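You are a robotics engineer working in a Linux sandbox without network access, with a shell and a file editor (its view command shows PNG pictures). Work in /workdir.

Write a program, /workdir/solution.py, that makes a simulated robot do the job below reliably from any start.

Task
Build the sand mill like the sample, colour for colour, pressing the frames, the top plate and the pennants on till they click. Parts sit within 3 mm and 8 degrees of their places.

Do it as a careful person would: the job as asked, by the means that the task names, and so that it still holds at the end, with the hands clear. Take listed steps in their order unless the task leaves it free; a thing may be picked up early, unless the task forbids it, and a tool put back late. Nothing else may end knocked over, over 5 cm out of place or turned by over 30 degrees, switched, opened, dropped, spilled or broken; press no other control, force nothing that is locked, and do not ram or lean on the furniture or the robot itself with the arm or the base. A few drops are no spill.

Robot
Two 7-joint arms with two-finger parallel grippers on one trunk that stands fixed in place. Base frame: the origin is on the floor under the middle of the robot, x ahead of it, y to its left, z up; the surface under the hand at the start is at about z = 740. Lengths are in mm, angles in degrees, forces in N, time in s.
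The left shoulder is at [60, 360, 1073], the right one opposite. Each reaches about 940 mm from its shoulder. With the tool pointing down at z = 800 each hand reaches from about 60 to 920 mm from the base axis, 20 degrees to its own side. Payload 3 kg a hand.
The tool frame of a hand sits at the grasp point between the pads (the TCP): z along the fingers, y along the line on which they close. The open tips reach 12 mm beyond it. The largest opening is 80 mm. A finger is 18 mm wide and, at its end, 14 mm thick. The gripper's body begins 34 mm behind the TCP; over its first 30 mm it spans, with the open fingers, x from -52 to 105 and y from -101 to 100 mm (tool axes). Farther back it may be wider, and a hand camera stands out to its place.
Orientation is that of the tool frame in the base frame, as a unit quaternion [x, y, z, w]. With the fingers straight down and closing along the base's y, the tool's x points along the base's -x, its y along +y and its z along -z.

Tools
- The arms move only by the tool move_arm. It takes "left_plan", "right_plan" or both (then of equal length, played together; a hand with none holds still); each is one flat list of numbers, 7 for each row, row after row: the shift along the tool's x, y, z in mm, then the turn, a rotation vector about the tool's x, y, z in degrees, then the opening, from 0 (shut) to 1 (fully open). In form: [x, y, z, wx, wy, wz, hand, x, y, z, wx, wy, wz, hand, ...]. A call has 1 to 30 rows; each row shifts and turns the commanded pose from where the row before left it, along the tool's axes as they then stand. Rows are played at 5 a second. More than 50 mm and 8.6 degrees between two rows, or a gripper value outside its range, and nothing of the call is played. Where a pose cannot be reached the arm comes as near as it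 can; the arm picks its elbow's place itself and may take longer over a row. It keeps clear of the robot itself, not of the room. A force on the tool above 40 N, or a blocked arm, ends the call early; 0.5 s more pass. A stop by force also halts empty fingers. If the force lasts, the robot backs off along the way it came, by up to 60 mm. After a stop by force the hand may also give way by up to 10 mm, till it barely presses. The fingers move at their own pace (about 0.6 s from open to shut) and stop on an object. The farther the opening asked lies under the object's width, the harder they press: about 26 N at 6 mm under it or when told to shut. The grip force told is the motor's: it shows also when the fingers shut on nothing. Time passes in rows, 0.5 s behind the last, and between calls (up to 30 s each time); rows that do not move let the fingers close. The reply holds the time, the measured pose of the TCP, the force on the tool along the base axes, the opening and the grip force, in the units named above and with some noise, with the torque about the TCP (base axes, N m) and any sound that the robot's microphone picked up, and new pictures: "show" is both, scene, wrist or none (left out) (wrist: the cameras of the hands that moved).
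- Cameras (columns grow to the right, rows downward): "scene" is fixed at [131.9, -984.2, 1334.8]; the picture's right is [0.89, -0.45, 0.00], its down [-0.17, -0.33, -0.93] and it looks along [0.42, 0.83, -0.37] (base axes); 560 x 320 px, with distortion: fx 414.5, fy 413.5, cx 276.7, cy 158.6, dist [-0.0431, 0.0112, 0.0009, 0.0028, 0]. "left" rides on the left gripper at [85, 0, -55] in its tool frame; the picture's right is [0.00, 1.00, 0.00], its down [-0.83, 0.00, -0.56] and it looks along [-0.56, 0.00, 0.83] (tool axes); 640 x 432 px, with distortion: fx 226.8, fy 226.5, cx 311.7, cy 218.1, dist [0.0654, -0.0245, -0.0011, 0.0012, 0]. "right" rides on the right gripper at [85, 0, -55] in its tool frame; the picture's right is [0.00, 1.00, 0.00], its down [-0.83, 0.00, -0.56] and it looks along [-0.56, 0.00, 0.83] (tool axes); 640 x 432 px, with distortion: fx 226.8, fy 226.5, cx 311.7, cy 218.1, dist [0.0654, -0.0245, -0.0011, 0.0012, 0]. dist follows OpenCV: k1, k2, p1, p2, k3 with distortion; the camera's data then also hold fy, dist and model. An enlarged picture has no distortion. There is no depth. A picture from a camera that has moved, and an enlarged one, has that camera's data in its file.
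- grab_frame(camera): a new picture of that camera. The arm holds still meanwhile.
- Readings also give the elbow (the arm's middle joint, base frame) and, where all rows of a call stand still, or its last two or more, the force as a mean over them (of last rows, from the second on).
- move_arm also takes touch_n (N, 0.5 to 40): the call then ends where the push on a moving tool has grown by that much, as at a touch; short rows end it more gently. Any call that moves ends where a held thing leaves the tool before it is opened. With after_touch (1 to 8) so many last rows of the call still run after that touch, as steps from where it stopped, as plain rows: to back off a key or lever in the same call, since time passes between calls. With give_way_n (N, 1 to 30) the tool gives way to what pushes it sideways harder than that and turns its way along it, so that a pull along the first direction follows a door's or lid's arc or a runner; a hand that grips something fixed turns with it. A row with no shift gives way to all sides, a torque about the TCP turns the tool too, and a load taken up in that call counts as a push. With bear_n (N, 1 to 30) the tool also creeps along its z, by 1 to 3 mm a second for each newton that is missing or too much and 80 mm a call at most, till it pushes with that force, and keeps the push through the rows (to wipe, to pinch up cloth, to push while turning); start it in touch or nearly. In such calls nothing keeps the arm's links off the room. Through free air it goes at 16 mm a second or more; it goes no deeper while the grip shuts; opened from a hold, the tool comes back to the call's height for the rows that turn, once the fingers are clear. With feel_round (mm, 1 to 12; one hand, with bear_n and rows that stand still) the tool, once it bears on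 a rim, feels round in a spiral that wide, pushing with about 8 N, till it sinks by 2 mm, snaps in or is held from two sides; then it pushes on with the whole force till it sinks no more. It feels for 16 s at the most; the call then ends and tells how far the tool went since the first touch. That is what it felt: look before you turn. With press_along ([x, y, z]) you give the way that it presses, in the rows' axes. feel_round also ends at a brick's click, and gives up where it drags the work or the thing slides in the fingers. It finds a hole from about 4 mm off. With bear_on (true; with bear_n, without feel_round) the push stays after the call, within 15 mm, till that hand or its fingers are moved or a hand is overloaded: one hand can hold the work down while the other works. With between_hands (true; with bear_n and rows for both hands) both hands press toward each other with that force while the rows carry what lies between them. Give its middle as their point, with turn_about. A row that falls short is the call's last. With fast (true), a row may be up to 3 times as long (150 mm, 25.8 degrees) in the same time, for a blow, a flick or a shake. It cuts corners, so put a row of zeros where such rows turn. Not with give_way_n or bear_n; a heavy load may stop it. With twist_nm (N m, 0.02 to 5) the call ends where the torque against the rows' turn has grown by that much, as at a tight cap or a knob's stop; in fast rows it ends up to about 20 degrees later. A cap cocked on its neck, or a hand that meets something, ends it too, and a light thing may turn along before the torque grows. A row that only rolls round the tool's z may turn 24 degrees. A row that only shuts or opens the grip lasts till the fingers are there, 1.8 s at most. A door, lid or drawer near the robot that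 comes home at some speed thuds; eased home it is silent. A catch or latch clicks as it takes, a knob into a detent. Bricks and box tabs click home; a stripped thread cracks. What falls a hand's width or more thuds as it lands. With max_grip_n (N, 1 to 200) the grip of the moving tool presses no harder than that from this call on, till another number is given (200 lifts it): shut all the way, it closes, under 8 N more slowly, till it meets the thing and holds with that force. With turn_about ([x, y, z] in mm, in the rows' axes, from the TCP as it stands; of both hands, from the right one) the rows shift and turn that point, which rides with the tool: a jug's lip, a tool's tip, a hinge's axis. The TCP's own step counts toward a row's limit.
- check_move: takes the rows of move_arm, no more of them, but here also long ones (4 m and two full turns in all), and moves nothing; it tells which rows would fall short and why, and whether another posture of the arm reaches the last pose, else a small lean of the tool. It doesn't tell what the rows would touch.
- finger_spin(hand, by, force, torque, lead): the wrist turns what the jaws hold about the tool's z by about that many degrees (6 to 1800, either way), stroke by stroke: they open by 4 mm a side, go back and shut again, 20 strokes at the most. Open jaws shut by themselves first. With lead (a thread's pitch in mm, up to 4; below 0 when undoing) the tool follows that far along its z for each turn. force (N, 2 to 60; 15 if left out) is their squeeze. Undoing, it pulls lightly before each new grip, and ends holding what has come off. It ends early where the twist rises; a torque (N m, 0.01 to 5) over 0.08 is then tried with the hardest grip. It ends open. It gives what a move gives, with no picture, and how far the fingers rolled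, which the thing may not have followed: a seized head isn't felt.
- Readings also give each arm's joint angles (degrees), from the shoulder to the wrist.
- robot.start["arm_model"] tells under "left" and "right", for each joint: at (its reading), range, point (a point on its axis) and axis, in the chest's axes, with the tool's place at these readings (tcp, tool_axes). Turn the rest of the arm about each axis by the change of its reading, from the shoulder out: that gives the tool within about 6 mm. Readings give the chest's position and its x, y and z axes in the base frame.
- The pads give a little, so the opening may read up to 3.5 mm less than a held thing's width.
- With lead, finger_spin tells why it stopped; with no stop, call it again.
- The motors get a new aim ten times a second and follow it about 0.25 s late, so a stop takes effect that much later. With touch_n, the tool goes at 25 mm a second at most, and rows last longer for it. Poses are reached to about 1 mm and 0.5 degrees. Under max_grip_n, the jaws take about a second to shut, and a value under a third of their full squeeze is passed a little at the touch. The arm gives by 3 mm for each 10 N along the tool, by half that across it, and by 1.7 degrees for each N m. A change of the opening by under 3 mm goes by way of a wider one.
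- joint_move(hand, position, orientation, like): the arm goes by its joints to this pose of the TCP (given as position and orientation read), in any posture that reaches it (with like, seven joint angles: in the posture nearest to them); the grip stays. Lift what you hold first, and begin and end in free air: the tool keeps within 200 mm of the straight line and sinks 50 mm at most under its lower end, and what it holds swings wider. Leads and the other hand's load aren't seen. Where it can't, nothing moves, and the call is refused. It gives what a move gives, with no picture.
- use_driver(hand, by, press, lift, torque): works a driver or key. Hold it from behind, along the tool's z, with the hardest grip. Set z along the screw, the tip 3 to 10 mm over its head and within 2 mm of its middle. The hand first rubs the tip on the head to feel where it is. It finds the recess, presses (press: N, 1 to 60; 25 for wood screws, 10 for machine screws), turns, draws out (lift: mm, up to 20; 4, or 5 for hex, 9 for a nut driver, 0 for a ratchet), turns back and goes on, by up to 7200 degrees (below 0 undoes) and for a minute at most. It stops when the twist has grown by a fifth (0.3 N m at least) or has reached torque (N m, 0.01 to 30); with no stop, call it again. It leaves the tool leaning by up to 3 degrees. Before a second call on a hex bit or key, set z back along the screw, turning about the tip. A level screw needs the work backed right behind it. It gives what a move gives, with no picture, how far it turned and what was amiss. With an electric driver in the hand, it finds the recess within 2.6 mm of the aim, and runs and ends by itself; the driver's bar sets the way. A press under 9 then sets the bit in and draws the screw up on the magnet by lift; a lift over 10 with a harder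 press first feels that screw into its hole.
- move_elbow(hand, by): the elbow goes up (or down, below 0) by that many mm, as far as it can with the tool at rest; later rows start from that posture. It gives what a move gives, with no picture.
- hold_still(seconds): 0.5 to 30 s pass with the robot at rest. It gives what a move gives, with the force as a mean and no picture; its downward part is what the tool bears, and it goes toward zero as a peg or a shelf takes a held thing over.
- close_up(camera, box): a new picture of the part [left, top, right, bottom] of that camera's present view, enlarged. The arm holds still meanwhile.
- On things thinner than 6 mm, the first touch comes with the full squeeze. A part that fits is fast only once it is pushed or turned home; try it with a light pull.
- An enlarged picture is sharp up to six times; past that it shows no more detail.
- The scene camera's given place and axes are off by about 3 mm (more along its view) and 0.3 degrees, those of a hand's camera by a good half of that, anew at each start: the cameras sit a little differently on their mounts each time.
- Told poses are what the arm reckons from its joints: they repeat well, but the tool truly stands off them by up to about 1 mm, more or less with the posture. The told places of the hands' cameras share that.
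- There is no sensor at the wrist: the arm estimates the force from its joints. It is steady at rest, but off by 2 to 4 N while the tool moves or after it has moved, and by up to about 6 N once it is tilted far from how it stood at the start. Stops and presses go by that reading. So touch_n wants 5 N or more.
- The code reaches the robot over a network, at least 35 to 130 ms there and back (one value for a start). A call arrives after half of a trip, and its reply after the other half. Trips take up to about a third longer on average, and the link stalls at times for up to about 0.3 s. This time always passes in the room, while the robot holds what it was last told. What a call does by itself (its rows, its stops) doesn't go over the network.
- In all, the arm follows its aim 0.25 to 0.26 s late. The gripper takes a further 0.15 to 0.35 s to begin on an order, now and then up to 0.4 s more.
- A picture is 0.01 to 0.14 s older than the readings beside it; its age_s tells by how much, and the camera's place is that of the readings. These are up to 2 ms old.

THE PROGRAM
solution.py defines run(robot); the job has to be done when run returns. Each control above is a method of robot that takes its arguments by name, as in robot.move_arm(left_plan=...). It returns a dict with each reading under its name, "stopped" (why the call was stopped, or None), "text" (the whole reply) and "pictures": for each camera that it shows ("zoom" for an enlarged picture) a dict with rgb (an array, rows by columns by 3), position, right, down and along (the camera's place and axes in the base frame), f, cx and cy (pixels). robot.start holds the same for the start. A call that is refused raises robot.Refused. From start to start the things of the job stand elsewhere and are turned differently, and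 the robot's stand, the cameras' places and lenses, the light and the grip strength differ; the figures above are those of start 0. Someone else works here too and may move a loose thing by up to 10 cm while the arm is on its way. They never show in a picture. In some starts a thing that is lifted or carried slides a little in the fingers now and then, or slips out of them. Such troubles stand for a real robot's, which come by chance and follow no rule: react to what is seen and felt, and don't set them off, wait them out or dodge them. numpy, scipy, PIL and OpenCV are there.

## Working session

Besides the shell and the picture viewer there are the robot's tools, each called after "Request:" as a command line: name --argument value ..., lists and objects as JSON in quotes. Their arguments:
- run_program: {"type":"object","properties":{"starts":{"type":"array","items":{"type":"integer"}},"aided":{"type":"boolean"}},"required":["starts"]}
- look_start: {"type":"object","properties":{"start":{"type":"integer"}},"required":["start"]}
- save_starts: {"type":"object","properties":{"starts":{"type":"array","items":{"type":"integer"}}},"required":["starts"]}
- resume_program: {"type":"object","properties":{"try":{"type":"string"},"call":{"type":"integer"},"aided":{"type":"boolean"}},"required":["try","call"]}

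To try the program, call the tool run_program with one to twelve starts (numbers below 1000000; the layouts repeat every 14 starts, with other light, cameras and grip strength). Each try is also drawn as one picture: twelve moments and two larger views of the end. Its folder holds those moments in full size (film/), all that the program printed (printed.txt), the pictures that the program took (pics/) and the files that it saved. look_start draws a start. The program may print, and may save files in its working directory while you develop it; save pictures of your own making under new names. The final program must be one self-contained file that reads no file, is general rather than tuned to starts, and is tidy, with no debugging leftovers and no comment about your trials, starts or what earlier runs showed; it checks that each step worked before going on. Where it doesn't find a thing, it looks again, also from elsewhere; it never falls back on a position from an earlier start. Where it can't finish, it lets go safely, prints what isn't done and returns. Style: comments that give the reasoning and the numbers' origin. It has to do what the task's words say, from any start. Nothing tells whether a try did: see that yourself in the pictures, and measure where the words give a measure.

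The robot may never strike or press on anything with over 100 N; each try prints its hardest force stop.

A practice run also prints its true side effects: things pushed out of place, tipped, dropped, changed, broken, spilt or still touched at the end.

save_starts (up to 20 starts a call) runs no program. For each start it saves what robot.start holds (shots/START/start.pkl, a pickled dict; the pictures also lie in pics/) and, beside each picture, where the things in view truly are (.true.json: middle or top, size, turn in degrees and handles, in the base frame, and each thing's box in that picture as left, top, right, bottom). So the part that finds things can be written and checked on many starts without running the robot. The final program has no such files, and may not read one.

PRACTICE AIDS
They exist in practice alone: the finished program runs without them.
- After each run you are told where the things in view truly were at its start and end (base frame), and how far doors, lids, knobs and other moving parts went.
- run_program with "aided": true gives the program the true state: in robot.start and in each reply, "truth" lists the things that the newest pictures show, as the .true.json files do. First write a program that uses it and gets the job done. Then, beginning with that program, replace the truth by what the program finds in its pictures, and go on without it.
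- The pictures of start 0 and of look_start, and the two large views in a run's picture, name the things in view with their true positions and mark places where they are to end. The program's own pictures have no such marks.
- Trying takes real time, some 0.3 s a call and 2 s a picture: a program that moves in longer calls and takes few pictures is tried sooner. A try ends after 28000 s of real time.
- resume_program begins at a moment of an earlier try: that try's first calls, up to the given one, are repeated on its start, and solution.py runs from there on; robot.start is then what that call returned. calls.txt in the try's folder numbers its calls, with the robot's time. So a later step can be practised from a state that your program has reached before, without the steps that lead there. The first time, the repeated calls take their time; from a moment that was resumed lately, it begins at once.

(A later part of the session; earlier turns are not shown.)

```bash
cd /workdir && cat src/h_job.py
```

```text
# ----------------------------------------------------------------------------------------------
# Building
# ----------------------------------------------------------------------------------------------

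Move = collections.namedtuple('Move', 'cost arm pick put held width slide seats')
EASY = 8                             # the cost of a pose with a lean of some 50 degrees and tight margins


def cheapest(costs, count):
    return [k for k in np.argsort(costs)[:count] if np.isfinite(costs[k])]


def hover_over(tool, relief, width):
    """A pose clear of the part, from which the fingers slide straight on to their places."""
    closing = tool[:3, 1]
    rise = unit(Z - closing * closing[2])
    height = max(35, relief.depth(tool[None], finger_points(0, width), 3)[0])
    return shift(min(height, 80) * rise / rise[2]) @ tool


def free_spots(relief, radius, near, shun):
    """A few places on the board, well apart, with the most room for a part of this radius and for fingers."""
    grid = np.mgrid[tuple(slice(low + 15, high - 15, 6) for low, high in BOARD.T)].reshape(2, -1).T
    room = cv2.distanceTransform(np.uint8(relief.tops < 1), cv2.DIST_L2, 5)[relief.cell(grid)]
    inset = np.abs(grid[:, None] - BOARD).min(axis=(1, 2))
    merit = (np.minimum(room - radius, 35) + 2 * np.minimum(np.minimum(room, inset) - radius, 0)
             - 0.03 * norm(grid - near[:2]) - 0.2 * np.maximum(grid[:, 1] + 30, 0))
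    for point in shun:
        merit -= np.maximum(170 - norm(grid - point[:2]), 0)
    chosen = []
    for k in np.argsort(-merit):
        if len(chosen) < 4 and merit[k] > merit.max() - 60 and all(norm(grid[k] - c) > 70 for c in chosen):
            chosen.append(grid[k])
    return chosen


def resting_poses(kind, spots, tilt):
    """The part, tilted by this angle and turned every way, touching the board at each spot."""
    tips = [turn(Y, tilt)]
    if tilt % 180 and kind.axis is None:
        tips = [turn(axis, s * tilt) for axis in (X, Y) for s in SIDES[len(kind.likes) - 1:]]
    yaws = [0] if kind.axis is Z and not tilt % 180 else range(0, 360 if tilt else 360 // len(kind.likes), 30)
    poses = []
    for spot, yaw, tip in itertools.product(spots, yaws, tips):
        T = turn(Z, yaw) @ tip @ shift(-kind.shape.centre)
        poses.append(shift(*spot, -apply(T, kind.shape.hull)[:, 2].min()) @ T)
    return poses


class Builder(Bench):

    # Choosing a move

    def moves_to(self, part, relief, goals, later, seats):
        """Ways to take the part to one of the goals; `later` is the cost still to come after each."""
        moves, grasps = [], grasps_of(part.kind)
        for arm in self.arms:
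            picks, pick_cost, slides = grasps.picks(relief, arm, part.kind, part.pose)
            pick_cost += grasps.dislikes * (1 + seats) + 0.7 * (arm is not self.arm)
            useful = cheapest(pick_cost.min(axis=0) + grasps.tilt_costs(part.kind, goals), 400 if seats else 40)
            if not useful:
                continue
            puts, put_cost = grasps.only(useful).costs(relief, arm, part.kind, goals)
            put_cost += np.reshape(later, (-1, 1, 1))
            puts, put_cost = puts.reshape(-1, len(useful), 4, 4), put_cost.reshape(-1, len(useful))
            for n, k in enumerate(useful):
                for i, j in itertools.product(cheapest(pick_cost[:, k], 5), cheapest(put_cost[:, n], 5)):
                    cost = pick_cost[i, k] + put_cost[j, n] + norm(turn_between(picks[i, k], puts[j, n])) / 300
                    moves.append(Move(cost, arm, picks[i, k], puts[j, n], inv(grasps.tools[k]), grasps.widths[k],
                                      slides[i, k], seats))
        return moves

    def onward_costs(self, kind, relief, poses, goals):
        """For each pose that a part might be in, the cost of the best move from there to a goal."""
        best, grasps = np.full(len(poses), np.inf), grasps_of(kind)
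        grasps = grasps.only(cheapest(grasps.tilt_costs(kind, poses) + grasps.tilt_costs(kind, goals)
                                      + grasps.dislikes, 300 if len(goals) == 1 else 60) or [0])
        for arm in self.arms:
            cost = grasps.costs(relief, arm, kind, goals)[1].min(axis=(0, 1)) + 2 * grasps.dislikes
            useful = cheapest(cost + grasps.tilt_costs(kind, poses), 30)
            if useful:
                picks = grasps.only(useful).costs(relief, arm, kind, poses)[1]
                best = np.minimum(best, (picks + cost[useful]).min(axis=(1, 2)))
        return best

    def pick_cost(self, part, relief):
        grasps = grasps_of(part.kind)
        return min((grasps.picks(relief, arm, part.kind, part.pose)[1] + grasps.dislikes).min()
                   for arm in self.arms)

    def relief_for(self, part, seated=(), gone=()):
        """What stands in the way of handling the part, once other parts are on the mill or gone."""
        things = {p: (p.kind.shape, p.place) for p in seated}
        if part.base.done:
            things[part.base] = part.base.thing
        return Relief(self.things(part, *things, *gone) + [things[p] for p in things if p is not part.base],
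                      [things[p] for p in things if p is part.base])

    def ahead_of(self, part):
        return [p for p in self.parts[:self.parts.index(part)] if not p.done]

    def ways_to_rest(self, part, spots):
        """Sets of poses in which to leave a part at the spots, each pose with the cost still to come.

        Upright is best.  The hand can tip a part by little more than a right angle, so one that lies
        upside down is first laid on its side, or, failing even that, just taken to where there is room.
        """
        kind, relief = part.kind, self.relief_for(part, self.ahead_of(part))
        upright = resting_poses(kind, spots, 0)
        later = np.minimum(self.onward_costs(kind, relief, upright, [part.place]), 30)
        yield upright, later + 5
        askew = resting_poses(kind, spots, 12)
        yield askew, np.full(len(askew), 20)
        better = upright
        for tilt, *others in filter(None, (kind.sides, kind.sides and (180, 168))):
            poses = resting_poses(kind, spots, tilt)
            later = np.minimum.reduce([self.onward_costs(kind, relief, poses, [part.place]),
                                       self.onward_costs(kind, relief, poses, better) + 8, [60] * len(poses)])
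            yield poses + [raised(T, 5) for T in poses], np.r_[later + 6, later + 11]
            for other in others:
                tipping = resting_poses(kind, spots, other)
                yield tipping, np.repeat(later + 11, len(tipping) // len(poses))
            better = poses

    def places_aside(self, part, near, shun=()):
        """Those ways to rest in which the part is wholly on the board and clear of other things."""
        shape, relief = part.kind.shape, Relief(self.things(part))
        for poses, later in self.ways_to_rest(part, free_spots(relief, shape.radius, near, shun)):
            poses = np.array(poses)
            clear = ((relief.depth(poses, shape.points[::5], 2) < 2)
                     & [floor_z(apply(T, shape.hull)).min() == 0 for T in poses])
            if clear.any():
                yield poses[clear], later[clear]

    def move_aside(self, part, rivals=(), shun=()):
        """The best move to a free spot, or one of the rival moves if that is better."""
        relief, moves = Relief(self.things(part)), list(rivals)
        fair = self.pick_cost(part, relief) + 2 * EASY
        for goals, later in self.places_aside(part, part.pose[:3, 3], shun) if fair < np.inf else ():
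            moves += self.moves_to(part, relief, goals, later, False)
            move = self.first_possible(part, [m for m in moves if m.cost < fair])
            if move:
                return move
            moves = [m for m in moves if m.cost >= fair]
        return self.first_possible(part, moves)

    def soon_shut_in(self, part):
        """Loose parts that will never again be in easy reach once this part is on the tower."""
        for other in self.loose():
            ahead = self.ahead_of(other)
            if part in ahead and other.shifts < 2 and norm(other.pose[:2, 3] - (TOWER_X, 0)) < 220:
                later = np.inf
                for count in range(len(ahead), ahead.index(part), -1):
                    if later > EASY and (count == len(ahead) or ahead[count].kind.clicks):
                        later = min(later, self.pick_cost(other, self.relief_for(other, ahead[:count])))
                if later > EASY and self.pick_cost(other, Relief(self.things(*self.loose()))) + 3 < later:
                    yield other

    def in_the_way(self, part, seats):
        """Loose parts whose going would make this one much easier to handle; the most telling first."""
        places = [part.pose, part.place][:1 + seats]
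        near = [p for p in self.loose() if p is not part and min(norm((p.pose - T)[:2, 3]) for T in places) < 200]

        def cost_without(*others):
            relief = self.relief_for(part, gone=others)
            return (min(80, self.pick_cost(part, relief))
                    + (seats and min(80, self.onward_costs(part.kind, relief, [part.place], [part.place])[0])))

        now = cost_without()
        least = cost_without(*near) if now > EASY else now
        if least > now - EASY:
            return []
        for other in sorted(near, key=lambda p: -norm((p.pose - part.pose)[:2, 3])):
            if cost_without(*set(near) - {other}) < least + (now - least) / 4:
                near.remove(other)
        return near

    def clearing_move(self, part, seats):
        for other in self.in_the_way(part, seats):
            move = other.shifts < 2 and self.move_aside(other, shun=[part.pose[:3, 3], other.pose[:3, 3]])
            if move:
                return other, move
        return None

    def next_move(self, part):
        """The move that best serves to get this part on the mill, and the part that is to make it."""
        for other in self.soon_shut_in(part) if part.kind.clicks else ():
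            mover, move = self.clearing_move(other, False) or (other, self.move_aside(other))
            if move:
                return mover, move
        relief = self.relief_for(part)
        moves = self.moves_to(part, relief, [part.place], [0], True)
        mover, move = part, self.first_possible(part, [m for m in moves if m.cost < 10 + 10 * part.shifts])
        if not move:
            mover, move = self.clearing_move(part, True) or (part, None)
        if not move and np.isfinite(self.onward_costs(part.kind, relief, [part.place], [part.place])[0]):
            move = self.move_aside(part, moves)
        if not move:
            raise Trouble('no grasp is within reach')
        return mover, move

    def first_possible(self, part, moves):
        """The cheapest move that has free ways and that the robot says it can make."""
        relief, without, refused = Relief(self.things()), Relief(self.things(part)), []

        def was_refused(arm, T):
            return any(arm is other and norm(T[:3, 3] - P[:3, 3]) < 12 and norm(turn_between(T, P)) < 12
                       for other, P in refused)

        for move in sorted(moves, key=first):
            arm = move.arm
            if len(refused) > 25:
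                break
            if was_refused(arm, move.pick) or was_refused(arm, move.put):
                continue
            self.use(arm)
            span = move.width + 2 * abs(move.slide)
            hover = hover_over(move.pick, relief, span)
            load = room_for(part.kind, move.held)
            if relief.depth(hover[None], arm.body, 0, PLATE_Z - 6)[0] > 0:
                continue
            there = relief.route(arm, arm.tool, hover, span + 2 * ROOMY_PLAY)
            onward = there and without.route(arm, hover, without.above(move.put, load), move.width, load)
            if not onward:
                refused.append((arm, move.put if there else move.pick))
                continue
            short = arm.short_at(there + [move.pick] + onward + [move.put])
            if short is None:
                return move
            refused.append((arm, move.put if short > len(there) else move.pick))
        return None

    # Carrying it out

    def holding(self):
        return self.load is not None and self.arm.gap > 0.8

    def pick_up(self, part, move):
        arm, kind, planned = self.arm, part.kind, part.pose
        relief, grasp = Relief(self.things(part)), inv(planned) @ move.pick
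        span = move.width + 2 * abs(move.slide)
        arm.opening = min(WIDEST, span + 2 * (TIGHT_PLAY if move.width < 6 and kind is not PENNANT else relief.play(move.pick, span)))
        lift = (hover_over(move.pick, Relief(self.things()), span) - move.pick)[:3, 3]
        self.travel(shift(lift) @ move.pick)
        self.measure(part)
        if part.pose is None or not close_to(kind, part.pose, planned, 7, 7):
            raise Trouble('it has moved')
        tool = alike(kind, part.pose, planned) @ grasp
        tips = apply(tool, finger_points(move.width, arm.opening))
        tool = raised(tool, np.clip((floor_z(tips) + 0.8 - tips[:, 2]).max(), 0, 3))
        arm.go(shift(lift) @ tool)
        arm.go(shift(0.1 * lift) @ tool, step=10, touch_n=10)
        arm.go(tool)
        self.load, self.held, part.pose = part, move.held, None
        for gap in (*np.arange(span - 8, move.width, -12), 0):
            arm.open_to(gap)
        if not self.holding() or abs(arm.gap - move.width) > 4:
            self.let_go(move.width, lift)
            raise Trouble('the fingers missed it')
        arm.go(shift(lift) @ tool, step=12)
        self.measure_held()

    def let_go(self, width, lift=None):
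        """Opens the fingers and draws them away; the part is taken to stay where it is."""
        arm, part = self.arm, self.load
        arm.go(arm.tool)                             # eases off any push
        play = Relief(self.things()).play(arm.tool, width)
        part.pose, self.load = arm.tool @ self.held, None
        part.last_seen = part.pose[:3, 3]
        arm.open_to(width + 2 * play)
        arm.go(hover_over(arm.tool, Relief(self.things()), width) if lift is None else shift(lift) @ arm.tool,
               step=15)

    def clicks_due(self):
        """How many joints of the mill, as far as it is built, have not been heard to be shut."""
        return sum(p.done and p.kind.clicks for p in self.parts) - sum(arm.clicks for arm in self.arms)

    def lower(self, kind, target):
        """Feels the held part down to the target; says whether it got there (and clicked)."""
        arm = self.arm
        arm.go(raised(target, kind.entry + 5), step=15)
        arm.go(raised(target, kind.entry + 2))
        idle, wiggles = arm.read('ft_force')[2], [1.5]
        for _ in range(30):
            above, lag = (arm.tool - target)[2, 3], (arm.tool - arm.aim)[2, 3]
            push = arm.read('ft_force')[2] - idle
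            if kind.clicks and self.clicks_due() < 0:
                return True
            if above < (2.5 if kind.clicks else 3.8):
                # A click takes some 5 N; a loose part is down as soon as the arm hangs back.
                if above < -4 or (push > 14 if kind.clicks else lag > 1.3):
                    return not kind.clicks
            elif lag > 2.5 or push > 8:              # caught on a rim
                if not wiggles:
                    return False
                middle, radius = raised(arm.aim, lag - 1.5), wiggles.pop()
                arm.play([shift(radius * turn(Z, a)[:3, 0]) @ middle for a in range(0, 450, 45)] + [middle])
            arm.nudge(0, 0, -np.clip(above / 2, 1.5, 3))
        return False

    def seat(self, part, move):
        arm, kind, target = self.arm, part.kind, move.put
        for offset in ((0, 0), (0, 0), (2, 0), (-2, 0)):
            self.travel(target)
            self.measure_held()
            self.measure_base(part.base)
            place = alike(kind, part.place, move.put @ self.held)
            target = place @ inv(self.held)
            if kind is WHEEL:                        # share the room between the walls with the fingers
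                along = inv(self.held)[0, 3]
                target = shift(-np.sign(along) * np.clip(abs(along) - 11.5, 0, 3.5) / 2 * place[:3, 0]) @ target
            hand = np.vstack([arm.body, finger_points(arm.gap + 1)])
            if self.relief_for(part).depth(raised(target, 3)[None], hand, 0)[0] > 0 and (
                    norm(turn_between(target, move.put)) > 5 or norm((target - move.put)[:3, 3]) > 5):
                raise Trouble('it has slipped too far in the fingers')
            if self.lower(kind, shift(apply(turn(Z, heading(target[:3, 0])), (*offset, 0))) @ target):
                part.done = True
                self.let_go(arm.gap)
                return self.check(part)
            arm.go(raised(target, kind.entry + 15), step=10)
        raise Trouble('it would not go home')

    def press_tower(self):
        """Shuts joints that were heard to pop open, by gripping the tower's top and bearing down."""
        top, options = self.top(), []
        grasps, relief = grasps_of(top.kind), self.relief_for(top)
        for arm in self.arms:
            tools, cost = (a[0] for a in grasps.costs(relief, arm, top.kind, [top.pose]))
            options += [Move(cost[i, k] + 3 * grasps.dislikes[k], arm, tools[i, k], tools[i, k], inv(grasps.tools[k]),
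                             grasps.widths[k], 0, True) for i, k in np.argwhere(np.isfinite(cost))]
        move = self.first_possible(top, options)
        if move is None:
            raise Trouble('the top of the tower is out of reach')
        self.arm.opening = min(WIDEST, move.width + 2 * relief.play(move.pick, move.width))
        self.travel(raised(move.pick, 35))
        self.arm.go(move.pick, step=10, touch_n=10)
        self.load, self.held, top.pose = top, inv(self.arm.tool) @ top.pose, None
        self.arm.open_to(0)
        for _ in range(5):
            if self.clicks_due() > 0:
                self.arm.nudge(0, 0, -1.5)
        self.let_go(move.width)

    def check(self, part):
        """Looks whether a part that only lies in its place is really there."""
        if not part.kind.clicks:
            view, others = self.arm.look_at(*part.thing, 10), self.things(part)
            T = fit(view, part.kind.shape, part.colours, part.pose, others, (5, 5, 1, 5, 5, 5))
            score = support(view, part.kind.shape, part.colours, T, others)
            if score is not None and not (score > LIKELY and close_to(part.kind, T, part.place, 2.7, 7)):
                part.done, part.pose = False, T if score > LIKELY else None
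                raise Trouble('it does not sit right')
        part.pose = alike(part.kind, part.place, part.pose)

    def set_down(self, part, put, held):
        self.travel(put)
        self.measure_held()
        tool = put @ held @ inv(alike(part.kind, self.held, held))
        hand = np.vstack([self.arm.body, finger_points(self.arm.gap + 2 * TIGHT_PLAY)])
        relief = Relief(self.things())
        if relief.depth(tool[None], hand, 0)[0] > 8:  # it has slipped, and the hand cannot make up for that
            tool = put
        points = np.vstack([hand, apply(self.held, part.kind.shape.hull)])
        tool = raised(tool, min(40, relief.depth(tool[None], points, 0)[0] + 0.5))
        self.arm.go(raised(tool, 10), step=15)
        self.arm.go(tool, step=4)
        self.let_go(self.arm.gap)
        part.shifts += 1
        self.measure(part)

    def carry_out(self, part, move):
        self.pick_up(part, move)
        if move.seats:
            self.seat(part, move)
        else:
            self.set_down(part, move.put, move.held)

    def recover(self):
        """Empties the hand, on a free spot if it still holds something, and lifts it clear."""
        arm, part = self.arm, self.load
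        arm.wait(1)
        arm.play([raised(arm.tool, 15), raised(arm.tool, 30)])
        if self.holding():
            relief, grasp = Relief(self.things()), Grasps([(inv(self.held), arm.gap, 0)])
            for goals, later in self.places_aside(part, arm.tool[:3, 3]):
                puts, cost = grasp.costs(relief, arm, part.kind, goals)
                for k in cheapest((cost + later[:, None, None]).ravel(), 3):
                    if self.holding():
                        with contextlib.suppress(Trouble):
                            return self.set_down(part, puts.reshape(-1, 4, 4)[k], self.held)
        if self.load:
            part.last_seen, self.load = arm.tool[:3, 3], None
            arm.open_to(arm.gap + 10)

    def finish(self, part):
        """Works at one part till it is on the mill, or till too much has gone wrong."""
        troubles = collections.Counter()
        for _ in range(14):
            try:
                if self.clicks_due() > 0:
                    self.press_tower()
                if part.pose is None:
                    self.search(part)
                if not part.done:
                    self.carry_out(*self.next_move(part))
            except Trouble as trouble:
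                print(f'{part}: {trouble}')
                troubles[str(trouble)] += 1
                self.recover()
            if (part.done and self.clicks_due() <= 0) or max(troubles.values(), default=0) > 1:
                return

    def build(self):
        self.find_foot()
        self.survey()
        for part in self.parts:
            if part.base.done:
                self.finish(part)
        self.use(None)


def run(robot):
    builder = Builder(robot)
    builder.build()
    print('Not done:', [str(p) for p in builder.parts if not p.done])
```

```bash
cd /workdir && cat src/f_plan.py
```

```text
# ----------------------------------------------------------------------------------------------
# Room for the hand, grasps and ways
# ----------------------------------------------------------------------------------------------

# What a held part must keep out of: the palm, the box behind it and the camera; then a finger, with
# y counted from its pad.
PALM_BOXES = [((-20, 20), (-101, 101), (-100, -34)), ((-52, -20), (-16, 16), (-83, -43)),
              ((20, 110), (-19, 19), (-100, -47))]
FINGER_BOXES = [((-9, 9), (0, 14), (-4, 12)), ((-9, 9), (3, 20), (-13, -4)),
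                ((-10, 10), (8, 26), (-24, -13)), ((-10.5, 10.5), (0, 26), (-34, -24))]
FINGER_POINTS = surface_points(triangles_of([block(*box) for box in FINGER_BOXES]), 4)
BODY_CORE = np.array([(0, y, z) for y in (-60, 0, 60) for z in (-45, -90)] + [(0, 0, -160)])   # in it at any slide
PAD_MIDDLE = 3.5                                     # beyond the TCP
MARGINS = ((2, 0.5), (4, 2), (8, 5), (14, 12))       # sideways and upward, from tight to travelling
SLIDES = (0, 10, -10, 19, -19, 27, -27, 34, -34)
EAVES_X = SAMPLE_AT[0] + TOWER_X - 54                # the sample's top plate juts out 19 mm, to here
TIGHT_PLAY, ROOMY_PLAY = 3.5, 7                      # between each open finger and the part


def disc(radius):
    return cv2.getStructuringElement(cv2.MORPH_ELLIPSE, (2 * radius + 1,) * 2)


def finger_points(*gaps):
    one = np.vstack([FINGER_POINTS + (0, min(gap, WIDEST) / 2, 0) for gap in gaps])
    return np.vstack([one, one * (1, -1, 1)])


def tilt_cost(ups):
    """The cost of leaning the hand; `ups` holds the upward direction in the tool's axes."""
    tilt = np.degrees(np.arccos(np.clip(-ups[..., 2], -1, 1)))
    roll = np.degrees(np.arcsin(np.clip(np.abs(ups[..., 1]), 0, 1)))
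    return np.where((tilt < 72) & (roll < 36), (tilt / 25) ** 2 + (roll / 20) ** 2, np.inf)


def room_for(kind, held):
    """A held part's points in the tool frame, then where they get to if it slides and swings."""
    points = apply(held, kind.shape.points[::len(kind.shape.points) // 150])
    return np.array([points] + [apply(about(PAD_MIDDLE * Z, turn(Y, a)), points) + 10 * Z
                                for a in (-50, -25, 0, 25, 50)])


def under_eaves(points, ceiling):
    """Which points are by the sample's left side, where its top plate juts out, and over any loose part."""
    x, y, z = np.moveaxis(points, -1, 0)
    return (np.abs(x - EAVES_X) < 13) & (np.abs(y - SAMPLE_AT[1]) < 34) & (z > 65) & (z < ceiling)


def two_levels(needed):
    """Splits a way so that, with each piece at its greatest needed height, it runs lowest."""
    needed = maximum_filter1d(needed, 5)
    before, after = np.maximum.accumulate(needed), np.maximum.accumulate(needed[::-1])[::-1]
    share = np.linspace(0, 1, len(needed))
    k = np.argmin(share * before + (1 - share) * after)
    return k, before[k], after[k]


class Relief:
    """Height maps of the table and all on it.  A hand above them is also free to go straight up."""

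    LOW, HIGH = np.array([-420, -280]), np.array([440, 200])

    def __init__(self, things, snug=()):
        """The things in `snug` get 2 mm less margin: the fingers have to work close by them."""
        grid = np.stack(np.meshgrid(*map(np.arange, self.LOW, self.HIGH), indexing='ij'), axis=-1)
        floor = np.where((grid > TABLE[0]).all(axis=-1), floor_z(grid), -400).astype(np.float32)
        tops, snug_tops = np.full((2, *floor.shape), -400, np.float32)
        tops[(grid[..., 0] > NEXT_BOARD_X + 60) & (floor == 0)] = 45      # the other toy's parts
        tops[grid[..., 1] >= WALL_Y] = 5000
        for heights, group in ((tops, things), (snug_tops, snug)):
            for shape, T in group:
                points = apply(T, shape.points)
                np.maximum.at(heights, self.cell(points), points[:, 2])
        self.tops = np.maximum(tops, snug_tops)
        self.maps = [np.max([cv2.dilate(floor, disc(aside)) + 0.3 * up, cv2.dilate(tops, disc(aside)) + up,
                             cv2.erode(cv2.dilate(snug_tops, disc(aside + 1)), disc(3)) + up], axis=0)
                     for aside, up in MARGINS]
        # The wrist's links are 44 to 55 mm in radius.  Their map has cells of 4 mm.
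        self.wrist_map = cv2.dilate(self.maps[3][2::4, 2::4], disc(10)) + 50

    def cell(self, points):
        return tuple(np.clip(points[..., k] + (0.5 - self.LOW[k]), 0, self.HIGH[k] - self.LOW[k] - 1)
                     .astype(np.intp) for k in (0, 1))

    def depth(self, tools, points, level, ceiling=None):
        """For each pose, how far these points of the tool dip into the map of that margin.

        With a ceiling, the room under the sample's eaves counts as free up to that height.
        """
        depths = [np.zeros(0)]
        for k in range(0, len(tools), 200):
            some = tools[k:k + 200].astype(np.float32)
            placed = points.astype(np.float32) @ some[:, :3, :3].transpose(0, 2, 1) + some[:, None, :3, 3]
            dips = self.maps[level][self.cell(placed)] - placed[..., 2]
            if ceiling:
                dips[under_eaves(placed, ceiling)] = -1
            depths.append(dips.max(axis=1))
        return np.concatenate(depths)

    def wrist_depth(self, links):
        return (self.wrist_map[tuple(k // 4 for k in self.cell(links))] - links[..., 2]).max(axis=1)

    def play(self, tool, width):
        """How far each finger may open beyond a part of that width."""
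        roomy = self.depth(tool[None], finger_points(width + 2 * ROOMY_PLAY + 4), 0)[0] < 0
        return ROOMY_PLAY if roomy else TIGHT_PLAY

    def costs(self, arm, tools, width, slide=0, ceiling=None):
        """How unwelcome each pose is for taking or leaving a part; infinite where it will not do."""
        cost = tilt_cost(tools[:, 2])
        left = np.flatnonzero(np.isfinite(cost))
        strain, links = arm.posture(tools[left])
        cost[left] += np.where(self.wrist_depth(links) < 0, strain, np.inf)
        fingers = finger_points(*np.linspace(width + 1, width + 2 * (TIGHT_PLAY + slide), 2 + slide // 12))
        for points, level, penalty in ((arm.body[::12], 1, np.inf), (fingers, 0, np.inf),
                                       (arm.body, 1, np.inf), (fingers, 1, 2), (arm.body, 2, 3)):
            left = np.flatnonzero(np.isfinite(cost))
            cost[left[self.depth(tools[left], points, level, ceiling) > 0]] += penalty
        return cost

    def above(self, tool, load):
        """The pose straight over this one in which the load hangs well clear of what is under it."""
        return raised(tool, np.clip(self.depth(tool[None], np.vstack(load), 3)[0], 40, 80))

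    def in_the_open(self, arm, tool, points):
        """The pose, stepped out sideways if it is under the sample's eaves; None if there is no room for that."""
        placed = apply(tool, points)
        x = placed[under_eaves(placed, PLATE_Z) & (self.maps[0][self.cell(placed)] > PLATE_Z), 0]
        if not len(x):
            return tool
        tool = shift(EAVES_X - 6 - x.max(), 0, 0) @ tool
        free = self.depth(tool[None], points, 0)[0] < 0 and self.wrist_depth(arm.posture(tool[None])[1])[0] < 0
        return tool if free else None

    def route(self, arm, A, B, gap, load=()):
        """Poses that lead from A up, across and down to B, as low as is safe; None if none do."""
        hand, goal = [arm.body, finger_points(gap, arm.gap)[::2]], B
        A, B = (self.in_the_open(arm, T, np.vstack([*hand, *load[:1]])) for T in (A, B))
        if A is None or B is None:
            return None
        at_start, at_end = pose(B[:3, :3], A[:3, 3]), pose(A[:3, :3], B[:3, 3])
        lowest = min(A[2, 3], B[2, 3])
        # Where the wall or a tower leaves no room to turn on the way, turn at the front of the board.
        hubs = [[pose(T[:3, :3], (x, y, lowest)) for T in (A, B)]
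                for x in ((A[0, 3] + B[0, 3]) / 2, -170, 110) for y in (-20, -90)]
        options = []
        for vias in [[], [at_start], [at_end]] + hubs:
            if options and len(vias) == 2:
                break
            stops = [A, *vias, B]
            keys = [A] + [T for P, Q in zip(stops, stops[1:]) for T in arm.way(P, Q)]
            legs = [[A]] + [between(P, Q, 12, 6) for P, Q in zip(keys, keys[1:])]
            dense, corners = np.array(sum(legs, [])), np.cumsum([len(leg) for leg in legs]) - 1
            depth = self.depth(dense, np.vstack([*hand, *load]), 3)
            # At its ends and by the wall, a way has to do with the working margin.
            cramped = (depth > 1000) | ~np.isin(np.arange(len(dense)), np.arange(3, len(dense) - 3))
            depth[cramped] = self.depth(dense[cramped], np.vstack([*hand, *load[:1]]), 0) + 14
            needed = dense[:, 2, 3] + np.maximum(depth, self.wrist_depth(arm.posture(dense)[1]))
            needed[[0, -1]] = A[2, 3], B[2, 3]
            split, before, after = two_levels(np.maximum(needed, lowest))
            levels = ([(k, before) for k in (*corners[corners < split], split)]
                      + [(k, after) for k in (split, *corners[corners > split])])
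            keys = np.array([raised(dense[k], z - dense[k, 2, 3]) for k, z in levels] + [B])
            if needed.max() < 1000 and np.isfinite(arm.posture(keys[1:-1])[0]).all():
                options.append((norm(np.diff(keys[:, :3, 3], axis=0)).sum() + 2 * before + after
                                + 80 * len(vias), [A, *keys, goal]))
        return min(options, key=first)[1] if options else None


def symmetries(kind):
    spins = [pose()] if kind.axis is None else [turn(kind.axis, a) for a in range(0, 360, 15)]
    return np.array([L @ S for L in kind.likes for S in spins])


def squared(kind, T):
    """A round part's pose with its spin chosen so that its y axis is level."""
    if kind.axis is None:
        return T
    axis = T[:3, :3] @ kind.axis
    y = unit(np.cross(Z, axis)) if abs(axis[2]) < 0.999 else unit(np.cross(axis, X))
    columns = (axis, y, np.cross(axis, y)) if kind is WHEEL else (np.cross(y, axis), y, axis)
    return pose(np.transpose(columns), T[:3, 3])


class Grasps:
    """Poses of the tool in a part's axes, each with the width it closes on and a dislike."""

    def __init__(self, entries):
        self.tools, self.widths, self.dislikes = map(np.array, zip(*entries))

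    def only(self, indices):
        return Grasps(zip(self.tools[indices], self.widths[indices], self.dislikes[indices]))

    def tilt_costs(self, kind, poses):
        """A quick lower bound on each grasp's cost with the part in any of these poses."""
        ups = np.array([squared(kind, T)[2] for T in poses]).round(2)
        ups = np.unique((np.unique(ups, axis=0)[:, None, None] @ symmetries(kind)).reshape(-1, 4), axis=0)
        ups = np.einsum('pi,gij->pgj', ups, self.tools)
        clear = (ups[..., :3] @ np.hstack(BODY[:3]).reshape(-1, 3).T).min(axis=-1) + ups[..., 3] > TABLE_Z
        return (tilt_cost(ups) + 20 * ~clear).min(axis=0)

    def costs(self, relief, arm, kind, poses):
        """Tool poses and their costs, indexed by part pose, symmetry and grasp."""
        tools = np.array([squared(kind, T) for T in poses])[:, None] @ symmetries(kind)
        tools = tools[:, :, None] @ self.tools
        cost = np.empty(tools.shape[:3])
        for width in np.unique(self.widths):
            some = tools[:, :, self.widths == width]
            cost[:, :, self.widths == width] = relief.costs(
                arm, some.reshape(-1, 4, 4), width).reshape(some.shape[:3])
        return tools, cost

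    def picks(self, relief, arm, kind, T):
        """Tool poses that take a part from this pose, their costs and slides, by symmetry and grasp.

        Where the long palm has no room over the part, the hand stands to one side by the slide, at
        worst also a little askew, and the closing fingers push the part to their middle.
        """
        centred, cost = (a[0] for a in self.costs(relief, arm, kind, [T]))
        tools, slides = centred.copy(), np.zeros(cost.shape)
        points = apply(T, kind.shape.points[::len(kind.shape.points) // 200])
        floor, sunk = points[:, 2].min(), max(0, relief.depth(pose()[None], points, 0)[0])
        hopeful = (np.abs(centred[..., 2, 1]) < 0.15) & np.isfinite(tilt_cost(centred[..., 2, :]))
        hopeful[hopeful] = relief.depth(centred[hopeful], BODY_CORE, 0) < 0
        for yaw, pitch in itertools.product((0, 7, -7), (0, 5)):
            if (cost + self.dislikes).min() < (45 if yaw or pitch else 10):
                break
            for slide, width in itertools.product(SLIDES, np.unique(self.widths)):
                i, k = np.nonzero(hopeful & (self.widths == width) & (width + 2 * (abs(slide) + TIGHT_PLAY) <= WIDEST))
                aside = about(T[:3, 3], turn(Z, yaw)) @ centred[i, k] @ turn(Y, pitch) @ shift(0, slide, 0)
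                other = relief.costs(arm, aside, width, abs(slide), PLATE_Z - 50) + 6 + (abs(slide) + abs(yaw)) / 5
                for n in np.flatnonzero(other < cost[i, k]):
                    at = i[n], k[n]
                    x, y, z = apply(inv(centred[at]), points).T
                    in_lane = (np.abs(x) < 12) & (z < 14) & (y * np.sign(slide) > width / 2 + 3)
                    blocked = relief.depth(shift(*slide * aside[n, :2, 1], 0)[None], points, 0)[0] > sunk + 1
                    # A push that is higher up than half the part's footing may tip it.
                    steep = (aside[n, 2, 3] - floor - 10) / (np.ptp(y[points[:, 2] < floor + 3]) / 2 + 1)
                    other[n] += np.clip(steep - 1, 0, 2) * abs(slide) / 2
                    if (other[n] < cost[at] and not in_lane.any() and not blocked
                            and relief.in_the_open(arm, raised(aside[n], 35), arm.body) is not None):
                        tools[at], cost[at], slides[at] = aside[n], other[n], slide
        return tools, cost, slides


@functools.lru_cache(maxsize=None)
def grasps_of(kind):
    """All ways to come at the kind's pinches in which nothing but the pads touches the part."""
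    entries = []
    # A low part can only be had with the ends or the corners of the pads.
    holds = [((0, 0, 0), 0)] + [((x, 0, -3.5), 3 + abs(x) / 4) for x in (0, -4.5, 4.5)
                                if kind not in (FRAME, WHEEL)]
    for (middle, closing, width, dislike), flip in itertools.product(kind.pinches, SIDES):
        if flip < 0 and kind.axis is Z and not middle[1]:
            continue
        from_above = pose(np.c_[np.cross(flip * closing, -Z), flip * closing, -Z], middle)
        for pitch, (offset, worse) in itertools.product(range(-180, 180, 10),
                                                        holds[:1] if dislike == MAKESHIFT else holds):
            G = from_above @ turn(Y, pitch) @ shift(offset - PAD_MIDDLE * Z)
            points = apply(inv(G), kind.shape.points)
            outside = np.c_[points[:, 0], np.abs(points[:, 1]) - width / 2 - 2.5, points[:, 2]]
            if not any(((p > low - 1.5) & (p < high + 1.5)).all(axis=1).any()
                       for p, boxes in ((points, PALM_BOXES), (outside, FINGER_BOXES))
                       for low, high in np.transpose(boxes, (0, 2, 1))):
                entries.append((G, width, dislike + worse))
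    return Grasps(entries)
```

```bash
cd /workdir && cat src/g_bench.py; cat src/b_parts.py
```

```text
# ----------------------------------------------------------------------------------------------
# Knowing where everything is
# ----------------------------------------------------------------------------------------------

BOARD_LEVEL = 740 - TABLE_Z                          # in the base frame: the board lies on the table
# Places to look from: position of the TCP, yaw and lean.  The first three show the whole board,
# the others look round and over the mill.
LOOKOUTS = [((-190, -108, 285), 90, 8), ((0, -115, 285), 90, 10), ((190, -108, 285), 90, 8),
            ((-170, 20, 230), 40, 10), ((60, -90, 300), 100, 15), ((-60, -150, 200), 90, 0),
            ((230, -130, 200), 90, 0), ((-230, -130, 200), 90, 0)]


class Part:
    def __init__(self, kind, colours, base=None, seat=(0, 0, 0)):
        self.kind, self.colours = kind, tuple(colours.split())
        self.base, self.seat = base, shift(seat)     # the part that it goes on, and where on it
        self.pose = None                             # None while it is unknown or in a hand
        self.last_seen = np.zeros(3)
        self.done = False
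        self.shifts = 0                              # how often it has been set aside

    def __str__(self):
        return f'{self.colours[-1]} {self.kind.name}'

    @property
    def thing(self):
        return self.kind.shape, self.pose

    @property
    def looks(self):
        return self.kind.shape, self.colours, self.pose

    @property
    def design(self):
        """Its place on a foot that stands at the origin."""
        return self.base.design @ self.seat if self.base else pose()

    @property
    def place(self):
        return (self.base.pose if self.base.done else self.base.place) @ self.seat


def mill_parts():
    """The foot, then the parts in an order in which each can still be lowered into its place."""
    foot = base = Part(FOOT, 'teal')
    parts = [foot, Part(PAN, 'white', foot, (TOWER_X, 0, 4.4)), Part(PAIL, 'purple', foot, (RING_X, 0, 4.4))]
    seat = (TOWER_X, 0, FOOT_TOP)
    for frame_colour, wheel_colour in (('blue', 'yellow'), ('red', 'pink'), ('green', 'orange')):
        base, seat = Part(FRAME, frame_colour, base, seat), (0, 0, FRAME_HEIGHT)
        parts += [base, Part(WHEEL, wheel_colour, base, (0, 0, 29))]
    plate = Part(PLATE, 'white', base, seat)
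    hopper = Part(HOPPER, 'yellow', plate, (0, 0, 1))
    return (parts + [plate, hopper, Part(SIEVE, 'green', hopper, (0, 0, 33.2))]
            + [Part(PENNANT, 'white red', plate, (44 * a, 0, 10)) for a in (1, -1)])


class Bench:
    """The two arms and what is known of the things before them.  One arm works at a time."""

    def __init__(self, robot):
        self.arms = [Arm(robot, side, shift(0, 0, BOARD_LEVEL)) for side in ('left', 'right')]
        self.arm = None
        self.foot, *self.parts = mill_parts()
        self.sample = [(p.kind.shape, shift(SAMPLE_AT) @ p.design) for p in (self.foot, *self.parts)]
        self.load = None                             # the part in the hand, and its pose in the tool frame
        self.held = None

    def things(self, *but):
        return FIXTURES + self.sample + [p.thing for p in (self.foot, *self.parts)
                                         if p.pose is not None and p not in but]

    def loose(self):
        return [p for p in self.parts if not p.done and p.pose is not None]

    def top(self):
        """The highest part so far on the tower's axis."""
        return [p for p in (self.foot, *self.parts) if p.done and p.kind not in (PAN, PAIL, WHEEL, PENNANT)][-1]

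    def travel(self, goal):
        """Takes the empty hand to the goal, or a loaded one to a safe height over it."""
        relief, load = Relief(self.things()), ()
        if self.load:
            load = room_for(self.load.kind, self.held)
            goal = relief.above(goal, load)
        route = relief.route(self.arm, self.arm.tool, goal, self.arm.opening, load)
        if route is None:
            raise Trouble('no free way')
        self.arm.go(*route, step=30 if self.load else 45)

    def use(self, arm):
        if self.arm not in (None, arm):
            self.travel(self.arm.rest)
        self.arm = arm

    def find_foot(self):
        """Sets the work frame on the bare foot; the sample's foot is too built over to pass for it."""
        for arm in self.arms:
            arm.calibrate()
        for yaw in (None, 0, 35, -35):
            finds = [(0, None)]
            for arm in self.arms:
                if yaw is not None:
                    arm.go(hand_pose(arm.rest[:3, 3], yaw, 15))
                wide = arm.look(apply(arm.tool @ CAMERA, [(-200, -200, 100), (200, 200, 100)]))
                for spot in spots(wide, 'teal', [])[:3]:
                    view = arm.look_at(FOOT.shape, shift(spot - FOOT.shape.centre), 45)
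                    finds.append(recognise(view, FOOT, self.foot.colours, spot, [], [(0,)], 60))
            score, found = max(finds, key=first)
            if score > LIKELY:
                self.centre_on(found)
                self.foot.done = True
                for arm in self.arms:
                    arm.go(arm.rest)
                return
        raise Trouble('the foot of the mill was not found')

    def centre_on(self, foot):
        for arm in self.arms:
            arm.work = arm.work @ shift(*foot[:2, 3], 0) @ turn(Z, heading(foot[:3, 0]))
            arm.aim = arm.tool
        self.foot.pose = pose()

    def go_to_lookout(self, lookout):
        position, yaw, lean = lookout
        for back in (0, 30, 60, 90):
            T = hand_pose(position - back * Y, yaw, lean + back / 10)
            cost, arm = min(((arm.posture(T[None])[0][0] + (arm is not self.arm), arm)
                             for arm in self.arms), key=first)
            if cost < 3.5:
                break
        self.use(arm)
        arm.opening = WIDEST
        self.travel(T)

    def strip(self, x):
        """A picture of the table's whole depth, round this x."""
        return self.arm.look([(x + 130 * a, y, z) for a in SIDES for y, z in ((-180, -12), (180, 60))])

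    def survey(self):
        """Measures the foot once more from nearer by, reads the sample and finds the loose parts."""
        self.go_to_lookout(LOOKOUTS[1])
        view = self.arm.look_at(FOOT.shape, pose(), 15)
        score, found = recognise(view, FOOT, self.foot.colours, FOOT.shape.centre, [], [(0,)], 15)
        if score > LIKELY:
            self.centre_on(found)
        for k in (1, 0, 2) if self.arm is self.arms[0] else (1, 2, 0):
            x = LOOKOUTS[k][0][0]
            self.go_to_lookout(LOOKOUTS[k])
            if (self.arm.gains == 1).all():
                self.arm.balance(self.strip(x))
            if k == 2:
                self.read_sample()
            self.scan(x)

    def read_sample(self):
        """Gives the frames and the wheels their order by the colours seen on the sample."""
        view = self.arm.look(np.add(SAMPLE_AT, [(-80, -40, 0), (80, 40, PLATE_Z), (80, -40, PLATE_Z)]))
        for kind in (FRAME, WHEEL):
            parts = [p for p in self.parts if p.kind is kind]
            looks = [(p.colours, p.pose, p.last_seen) for p in parts]
            shown = np.zeros((3, 3))
            for level, part in enumerate(parts):
                points = apply(shift(SAMPLE_AT) @ part.design, kind.shape.points[::3])
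                pixels = view.project(points[view.in_sight(points, self.sample)])
                if len(pixels):
                    shown[level] = [sample(view.tint(look[0]), pixels[None]).mean() for look in looks]
            order = max(itertools.permutations(range(3)), key=lambda o: shown[range(3), o].sum())
            for part, k in zip(parts, order):
                part.colours, part.pose, part.last_seen = looks[k]

    def identify(self, view, parts, near, reach):
        """Which of these parts is near this point?  Toppled poses are tried only if others fail."""
        best = (0, None, None)
        for groups in (UPRIGHT, TOPPLED):
            if best[0] < SURE:
                for part in {p.kind: p for p in parts[::-1]}.values():
                    found = recognise(view, part.kind, part.colours, near, self.things(part), groups, reach)
                    best = max(best, (*found, part), key=first)
        return best

    def try_spot(self, view, parts, spot):
        """Takes the pose of whichever of these parts a close look shows to be at the spot."""
        score, T, part = self.identify(view, parts, spot, 35)
        if score > 0.2:
            close = self.arm.look_at(part.kind.shape, T, 14)
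            score, T, part = self.identify(close, parts if score < LIKELY else [part],
                                           apply(T, part.kind.shape.centre), 12)
            if score > LIKELY and not any(p.kind is part.kind and p.pose is not None
                                          and close_to(p.kind, p.pose, T, 10, 181) for p in self.parts):
                part.pose, part.last_seen = T, T[:3, 3]

    def scan(self, x):
        """On a strip of the table, forgets the parts that have gone and looks for all missing ones."""
        view = self.strip(x)
        for part in self.loose():
            if abs(part.pose[0, 3] - x) < 120:
                score = support(view, *part.looks, self.things(part))
                if score is not None and score < LIKELY:
                    self.measure(part)
        for colour in [*PLASTICS, 'white']:
            tried = []
            while len(tried) < 5:
                missing = [p for p in self.parts if p.pose is None and colour in p.colours]
                fresh = [s for s in (spots(view, colour, self.things()) if missing else [])
                         if on_table(s) and abs(s[0] - x) < 150 and all(norm(s - t) > 25 for t in tried)]
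                if not fresh:
                    break
                tried.append(fresh[0])
                self.try_spot(view, missing, fresh[0])

    def look_on_mill(self, part):
        top = self.top()
        spot = np.array([TOWER_X, 0, apply(top.pose, top.kind.shape.hull)[:, 2].max() + 10])
        self.go_to_lookout((spot + (0, -50, 80), 90, 10))
        self.try_spot(self.arm.look_at(FRAME.shape, shift(spot - FRAME.shape.centre), 40), [part], spot)

    def search(self, part):
        """Looks over the whole board again, since other things may have moved, too; then elsewhere."""
        lookouts = sorted(LOOKOUTS, key=lambda l: (l not in LOOKOUTS[:3], abs(l[0][0] - part.last_seen[0])))
        for count, lookout in enumerate(lookouts[:3] + [None] + lookouts[3:]):
            if count >= 3 and part.pose is not None:
                return
            with contextlib.suppress(Trouble):
                if lookout:
                    self.go_to_lookout(lookout)
                    self.scan(lookout[0][0] + 200 * np.cos(np.radians(lookout[1])))
                else:
                    self.look_on_mill(part)
        if part.pose is None:
            raise Trouble('it was not found')

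    def measure(self, part):
        """Takes a loose part's pose afresh from close by; forgets it if the part is not there."""
        kind, others = part.kind, self.things(part)
        view = self.arm.look_at(*part.thing, 10)
        score, T = settle(view, kind, part.colours, fit(view, kind.shape, part.colours, part.pose, others),
                          others)
        if score < SURE:
            near = apply(part.pose, kind.shape.centre)
            score, T = max((score, T), self.identify(view, [part], near, 15)[:2], key=first)
        part.pose = T if score > LIKELY else None

    def measure_held(self):
        """Takes the pose of the part in the hand, where it may have slid or swung between the pads."""
        part, tool = self.load, self.arm.tool
        shape, guess = part.kind.shape, tool @ self.held
        view = self.arm.look_at(shape, guess, 6)
        T = fit(view, shape, part.colours, guess, (), (5, 5, 5, 5, 5, 5))
        if likeness(view, part.kind, part.colours, T) < SURE:
            swings = [(tool @ turn(Y, a) @ turn(Z, b) @ self.held)[:3, :3]
                      for a in range(-48, 49, 6) for b in (-10, 0, 10)]
            guesses = sweep(view, shape, part.colours, apply(guess, shape.centre), swings, 18)
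            T = best_fits(view, shape, part.colours, [T] + guesses[:8], ())[0]
        self.held = inv(tool) @ T

    def measure_base(self, base):
        """Takes the pose of the part of the mill that is to be built on."""
        others = self.things(base) + ([(self.load.kind.shape, self.arm.tool @ self.held)] if self.load else [])
        view = self.arm.look_at(*base.thing, 6)
        T = fit(view, base.kind.shape, base.colours, base.pose, others, (5, 5, 0.5, 0.05, 0.05, 3),
                (3, 2.5, 2, 1.2, 0.8, 0.6))
        if (support(view, base.kind.shape, base.colours, T, others) or 0) > LIKELY:
            base.pose = levelled(base.kind, T)


# ----------------------------------------------------------------------------------------------
# The toy.  Its sizes were taken from close pictures of the parts.  A part's origin is the middle
# of its underside (a wheel's: its middle), with x along the foot and z up as it sits on the mill.
# ----------------------------------------------------------------------------------------------

SIDES = (-1, 1)
TOWER_X, RING_X = -20, 44                            # on the foot
FOOT_TOP, FRAME_HEIGHT = 24, 52
PEGS = [(29 * a, 15 * b) for a in SIDES for b in SIDES]


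def peg(x, y, z, height=6):
    return lathe([(3, z), (3, z + height - 2), (1.9, z + height)], (x, y), sides=10)


def foot_solids():
    solids = [tray(64.2, 34.1, [(1.8, 0), (1.8, 3.8), (1.2, 4.4)]),
              lathe([(17.7, 4.4), (17.7, 10.4), (14.6, 10.4), (14.6, 4.4)], (RING_X, 0))]
    for a in SIDES:
        solids += [block((TOWER_X + 23 * a, TOWER_X + 35 * a), (-24, 24), (4.4, FOOT_TOP)),
                   block((TOWER_X - 20, TOWER_X + 20), (26.5 * a, 29.4 * a), (4.4, 7.5))]
    return solids + [peg(TOWER_X + x, y, FOOT_TOP) for x, y in PEGS]


def frame_solids():
    half = [(24, 0), (24, FRAME_HEIGHT), (8, FRAME_HEIGHT), (4.2, 45.5), (4.2, 25.4)]
    wall = half + [(-y, z) for y, z in half[::-1]]
    return ([prism(wall, x, x + 12, axis=0) for x in (-35, 23)]
            + [block((-23, 23), (20 * a, 24 * a), (0, 6)) for a in SIDES]
            + [peg(x, y, FRAME_HEIGHT) for x, y in PEGS])


def wheel_solids():
    paddle = block((-18.4, 18.4), (-0.95, 0.95), (-17.4, 17.4))
    return ([lathe([(3.4, -37.9), (3.4, 37.9)], axis=0, sides=12)]
            + [lathe([(18, x), (18, x + 2.2)], axis=0) for x in (-20.6, 18.4)]
            + [apply(turn(X, 60 * k), paddle) for k in range(3)])


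class Kind:
    """What is the same for all parts of one make."""

    def __init__(self, name, shape, pinches, entry, sides=(), likes=(), axis=None, clicks=False):
        self.name, self.shape, self.clicks = name, shape, clicks
        self.pinches = pinches       # (middle of the pads, closing direction, width, dislike)
        self.entry = entry           # how far above its seat it first meets the mill
        self.sides = sides           # its tilt when on its side, then tilts from which it tips to that
        self.axis = axis             # it may be turned at will about this axis
        self.likes = [pose()] + list(likes)          # other turns that leave it the same
        self.paint = np.zeros(len(shape.points))     # which of a part's colours each point has


def all_round(step):
    return [turn(Z, a)[:3, 1] for a in range(0, 180, step)]


HALF_TURN = [turn(Z, 180)]
MAKESHIFT = 10                       # dislike of a hold that only serves to get a part out of a corner
FOOT = Kind('foot', Shape(foot_solids()), [], 0)
FRAME = Kind(
    'frame', Shape(frame_solids()),
    [((0, y, z), X, 70, y / 14) for y in (0, 14) for z in (10, 24, 34, 43)]
    + [((29, 0, z), Y, 48, 2) for z in (10, 24, 34, 43)]
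    + [((29, y, z), X, 12, 3) for y in (-15, 0, 15) for z in (14, 30, 44)],
    entry=6, sides=(90, 75, 105), likes=HALF_TURN, clicks=True)
# Pads that meet only the paddles' tips squeeze a wheel out, so they take the axle or a disc.
WHEEL = Kind(
    'wheel', Shape(wheel_solids()),
    [((0, 0, 0), X, 76, 0), ((12.3, 0, 0), Y, 36, 2), ((19.5, 0, 0), Y, 36, 2),
     ((0, 0, 14.5), X, 41, 1), ((32, 0, 0), Y, 7, MAKESHIFT)],
    entry=26, likes=HALF_TURN, axis=X)
PLATE = Kind(
    'top plate',
    Shape([block((-54, 54), (-24, 24), (0, 10))] + [peg(44 * a, 0, 10, 8) for a in SIDES],
          [(x, y, z, r, side) for z, side in ((0, -1), (10, 1))
           for x, y, r in [(0, 0, 9.1)] + [(x, y, 3.3) for x, y in PEGS]]),
    [((x, 0, z), Y, 48, x / 15) for x in (0, 10, 25, 44) for z in (9.5, 3)]
    + [((44, 0, 19.5), way, 6, MAKESHIFT) for way in all_round(30)],
    entry=6, sides=(90,), likes=HALF_TURN, clicks=True)
PAN = Kind(
    'pan',
    Shape([tray(18, 21, [(2.5, 0), (4, 1.5), (4, 15.4), (3.4, 16), (2.6, 16), (2, 15.4), (2, 3.2)])]),
    [((0, 0, z), way, width, 0) for way, width in ((Y, 50), (X, 44)) for z in (15, 11, 5)]
    + [((0, 24, 14), Y, 2, MAKESHIFT), ((21, 0, 14), X, 2, MAKESHIFT)],
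    entry=20, sides=(90, 80, 100), likes=HALF_TURN)
PAIL = Kind(
    'pail', Shape([lathe([(13.3, 0), (13.8, 1), (14, 10), (16, 28), (14.2, 28), (12.6, 2)])]),
    [((0, 0, 22.5), Y, 32, 0), ((0, 0, 7), Y, 29, 1), ((0, 13.5, 33.5), Y, 5, MAKESHIFT)],
    entry=6, sides=(86, 100, 110), axis=Z)
HOPPER = Kind(
    'hopper',
    Shape([lathe([(8, 0), (8, 9), (13, 9), (13, 12.4), (27, 30), (27, 40), (24.8, 40), (24.8, 31),
                  (6, 12), (6, 0.5)])]),
    [((0, 0, 34), Y, 54, 0), ((0, 0, 30), Y, 54, 1), ((0, 0, -1), Y, 16, 4),
     ((0, 25, 41), Y, 4, MAKESHIFT)],
    entry=9, sides=(58, 70, 80, 90, 100), axis=Z)
SIEVE = Kind(
    'sieve',
    Shape([lathe([(22, 0), (22, 6.8), (27, 6.8), (27, 17), (24.8, 17), (24.8, 9), (20.5, 9),
                  (20.5, 2)])]),
    [((0, 0, z), Y, 54, abs(z - 12) / 8) for z in (16, 12, 8)] + [((0, 25, 19), Y, 4, MAKESHIFT)],
    entry=7, sides=(90, 80, 70), axis=Z)
PENNANT = Kind(
    'pennant',
    Shape([lathe([(8, 0), (8, 15)], sides=20), lathe([(2, 15), (2, 60.3)], sides=12),
           prism([(43.1, 1.8), (58.9, 1.8), (50.9, 21.7)], -1, 1, axis=1)]),
    [((0, 0, 27), way, 4, 0) for way in all_round(15)] + [((0, 0, 9), way, 16, 0) for way in all_round(30)]
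    + [((13, 0, 51), Y, 2, MAKESHIFT)],
    entry=8, sides=(96,), clicks=True)
PENNANT.paint[(PENNANT.shape.points[:, 0] > 2.1) & (PENNANT.shape.points[:, 2] > 40)] = 1   # the flag

PLATE_Z = FOOT_TOP + 3 * FRAME_HEIGHT

# The work frame has its origin under the middle of the foot, x towards the pail's ring and y
# towards the wall.  The work board and its fixtures are laid out round the foot like this.
BOARD = np.array([(-280, -125), (280, 130)])
TABLE = np.array([(-301, -168), (480, 181)])
NEXT_BOARD_X = 300
TABLE_Z, WALL_Y = -12, 186
BOARD_GREY = np.array([1.04, 1.0, 0.91])             # its red, green and blue under a plain camera
SAMPLE_AT = (194, 78, 0)
TABLE_TOP = Shape([block(*TABLE.T, (TABLE_Z - 1, TABLE_Z))], spacing=50)
BOARDS = Shape([block(x, BOARD[:, 1], (TABLE_Z, 0)) for x in (BOARD[:, 0], (NEXT_BOARD_X, TABLE[1, 0]))],
               spacing=50)
CORNER_BLOCKS = Shape([block((x0 * a, 74 * a), (y0 * b, 44 * b), (0, 11))
                       for a in SIDES for b in SIDES for x0, y0 in ((52, 37.5), (67.5, 22))])
RAILS = Shape([block((-22, 22), (11 * a, 15 * a), (0, 3.5)) for a in SIDES])
FIXTURES = ([(CORNER_BLOCKS, shift(at)) for at in ((0, 0, 0), SAMPLE_AT)]
            + [(RAILS, shift(x, y, 0)) for x, y in ((-129, 2), (-229, 2), (-206, -81))]
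            + [(Shape([block((123, 193), (12, 30), (0, 0.2))]), pose())]        # the sample's label
            + [(Shape([peg(0, 0, 0, 8)]), shift(x, -95, 0)) for x in (164, 227)]
            + [(Shape([lathe([(15, 0), (15, 10), (9, 10), (9, 0.1)], sides=16)]), shift(231, -25, 0))])


def floor_z(points, margin=0.0):
    """Height of the board or the table under each point; the boards count `margin` larger."""
    x, y = points[..., 0], points[..., 1]
    along = ((x > BOARD[0, 0] - margin) & (x < BOARD[1, 0] + margin)) | (x > NEXT_BOARD_X - margin)
    return np.where(along & (y > BOARD[0, 1] - margin) & (y < BOARD[1, 1] + margin), 0.0, TABLE_Z)
```

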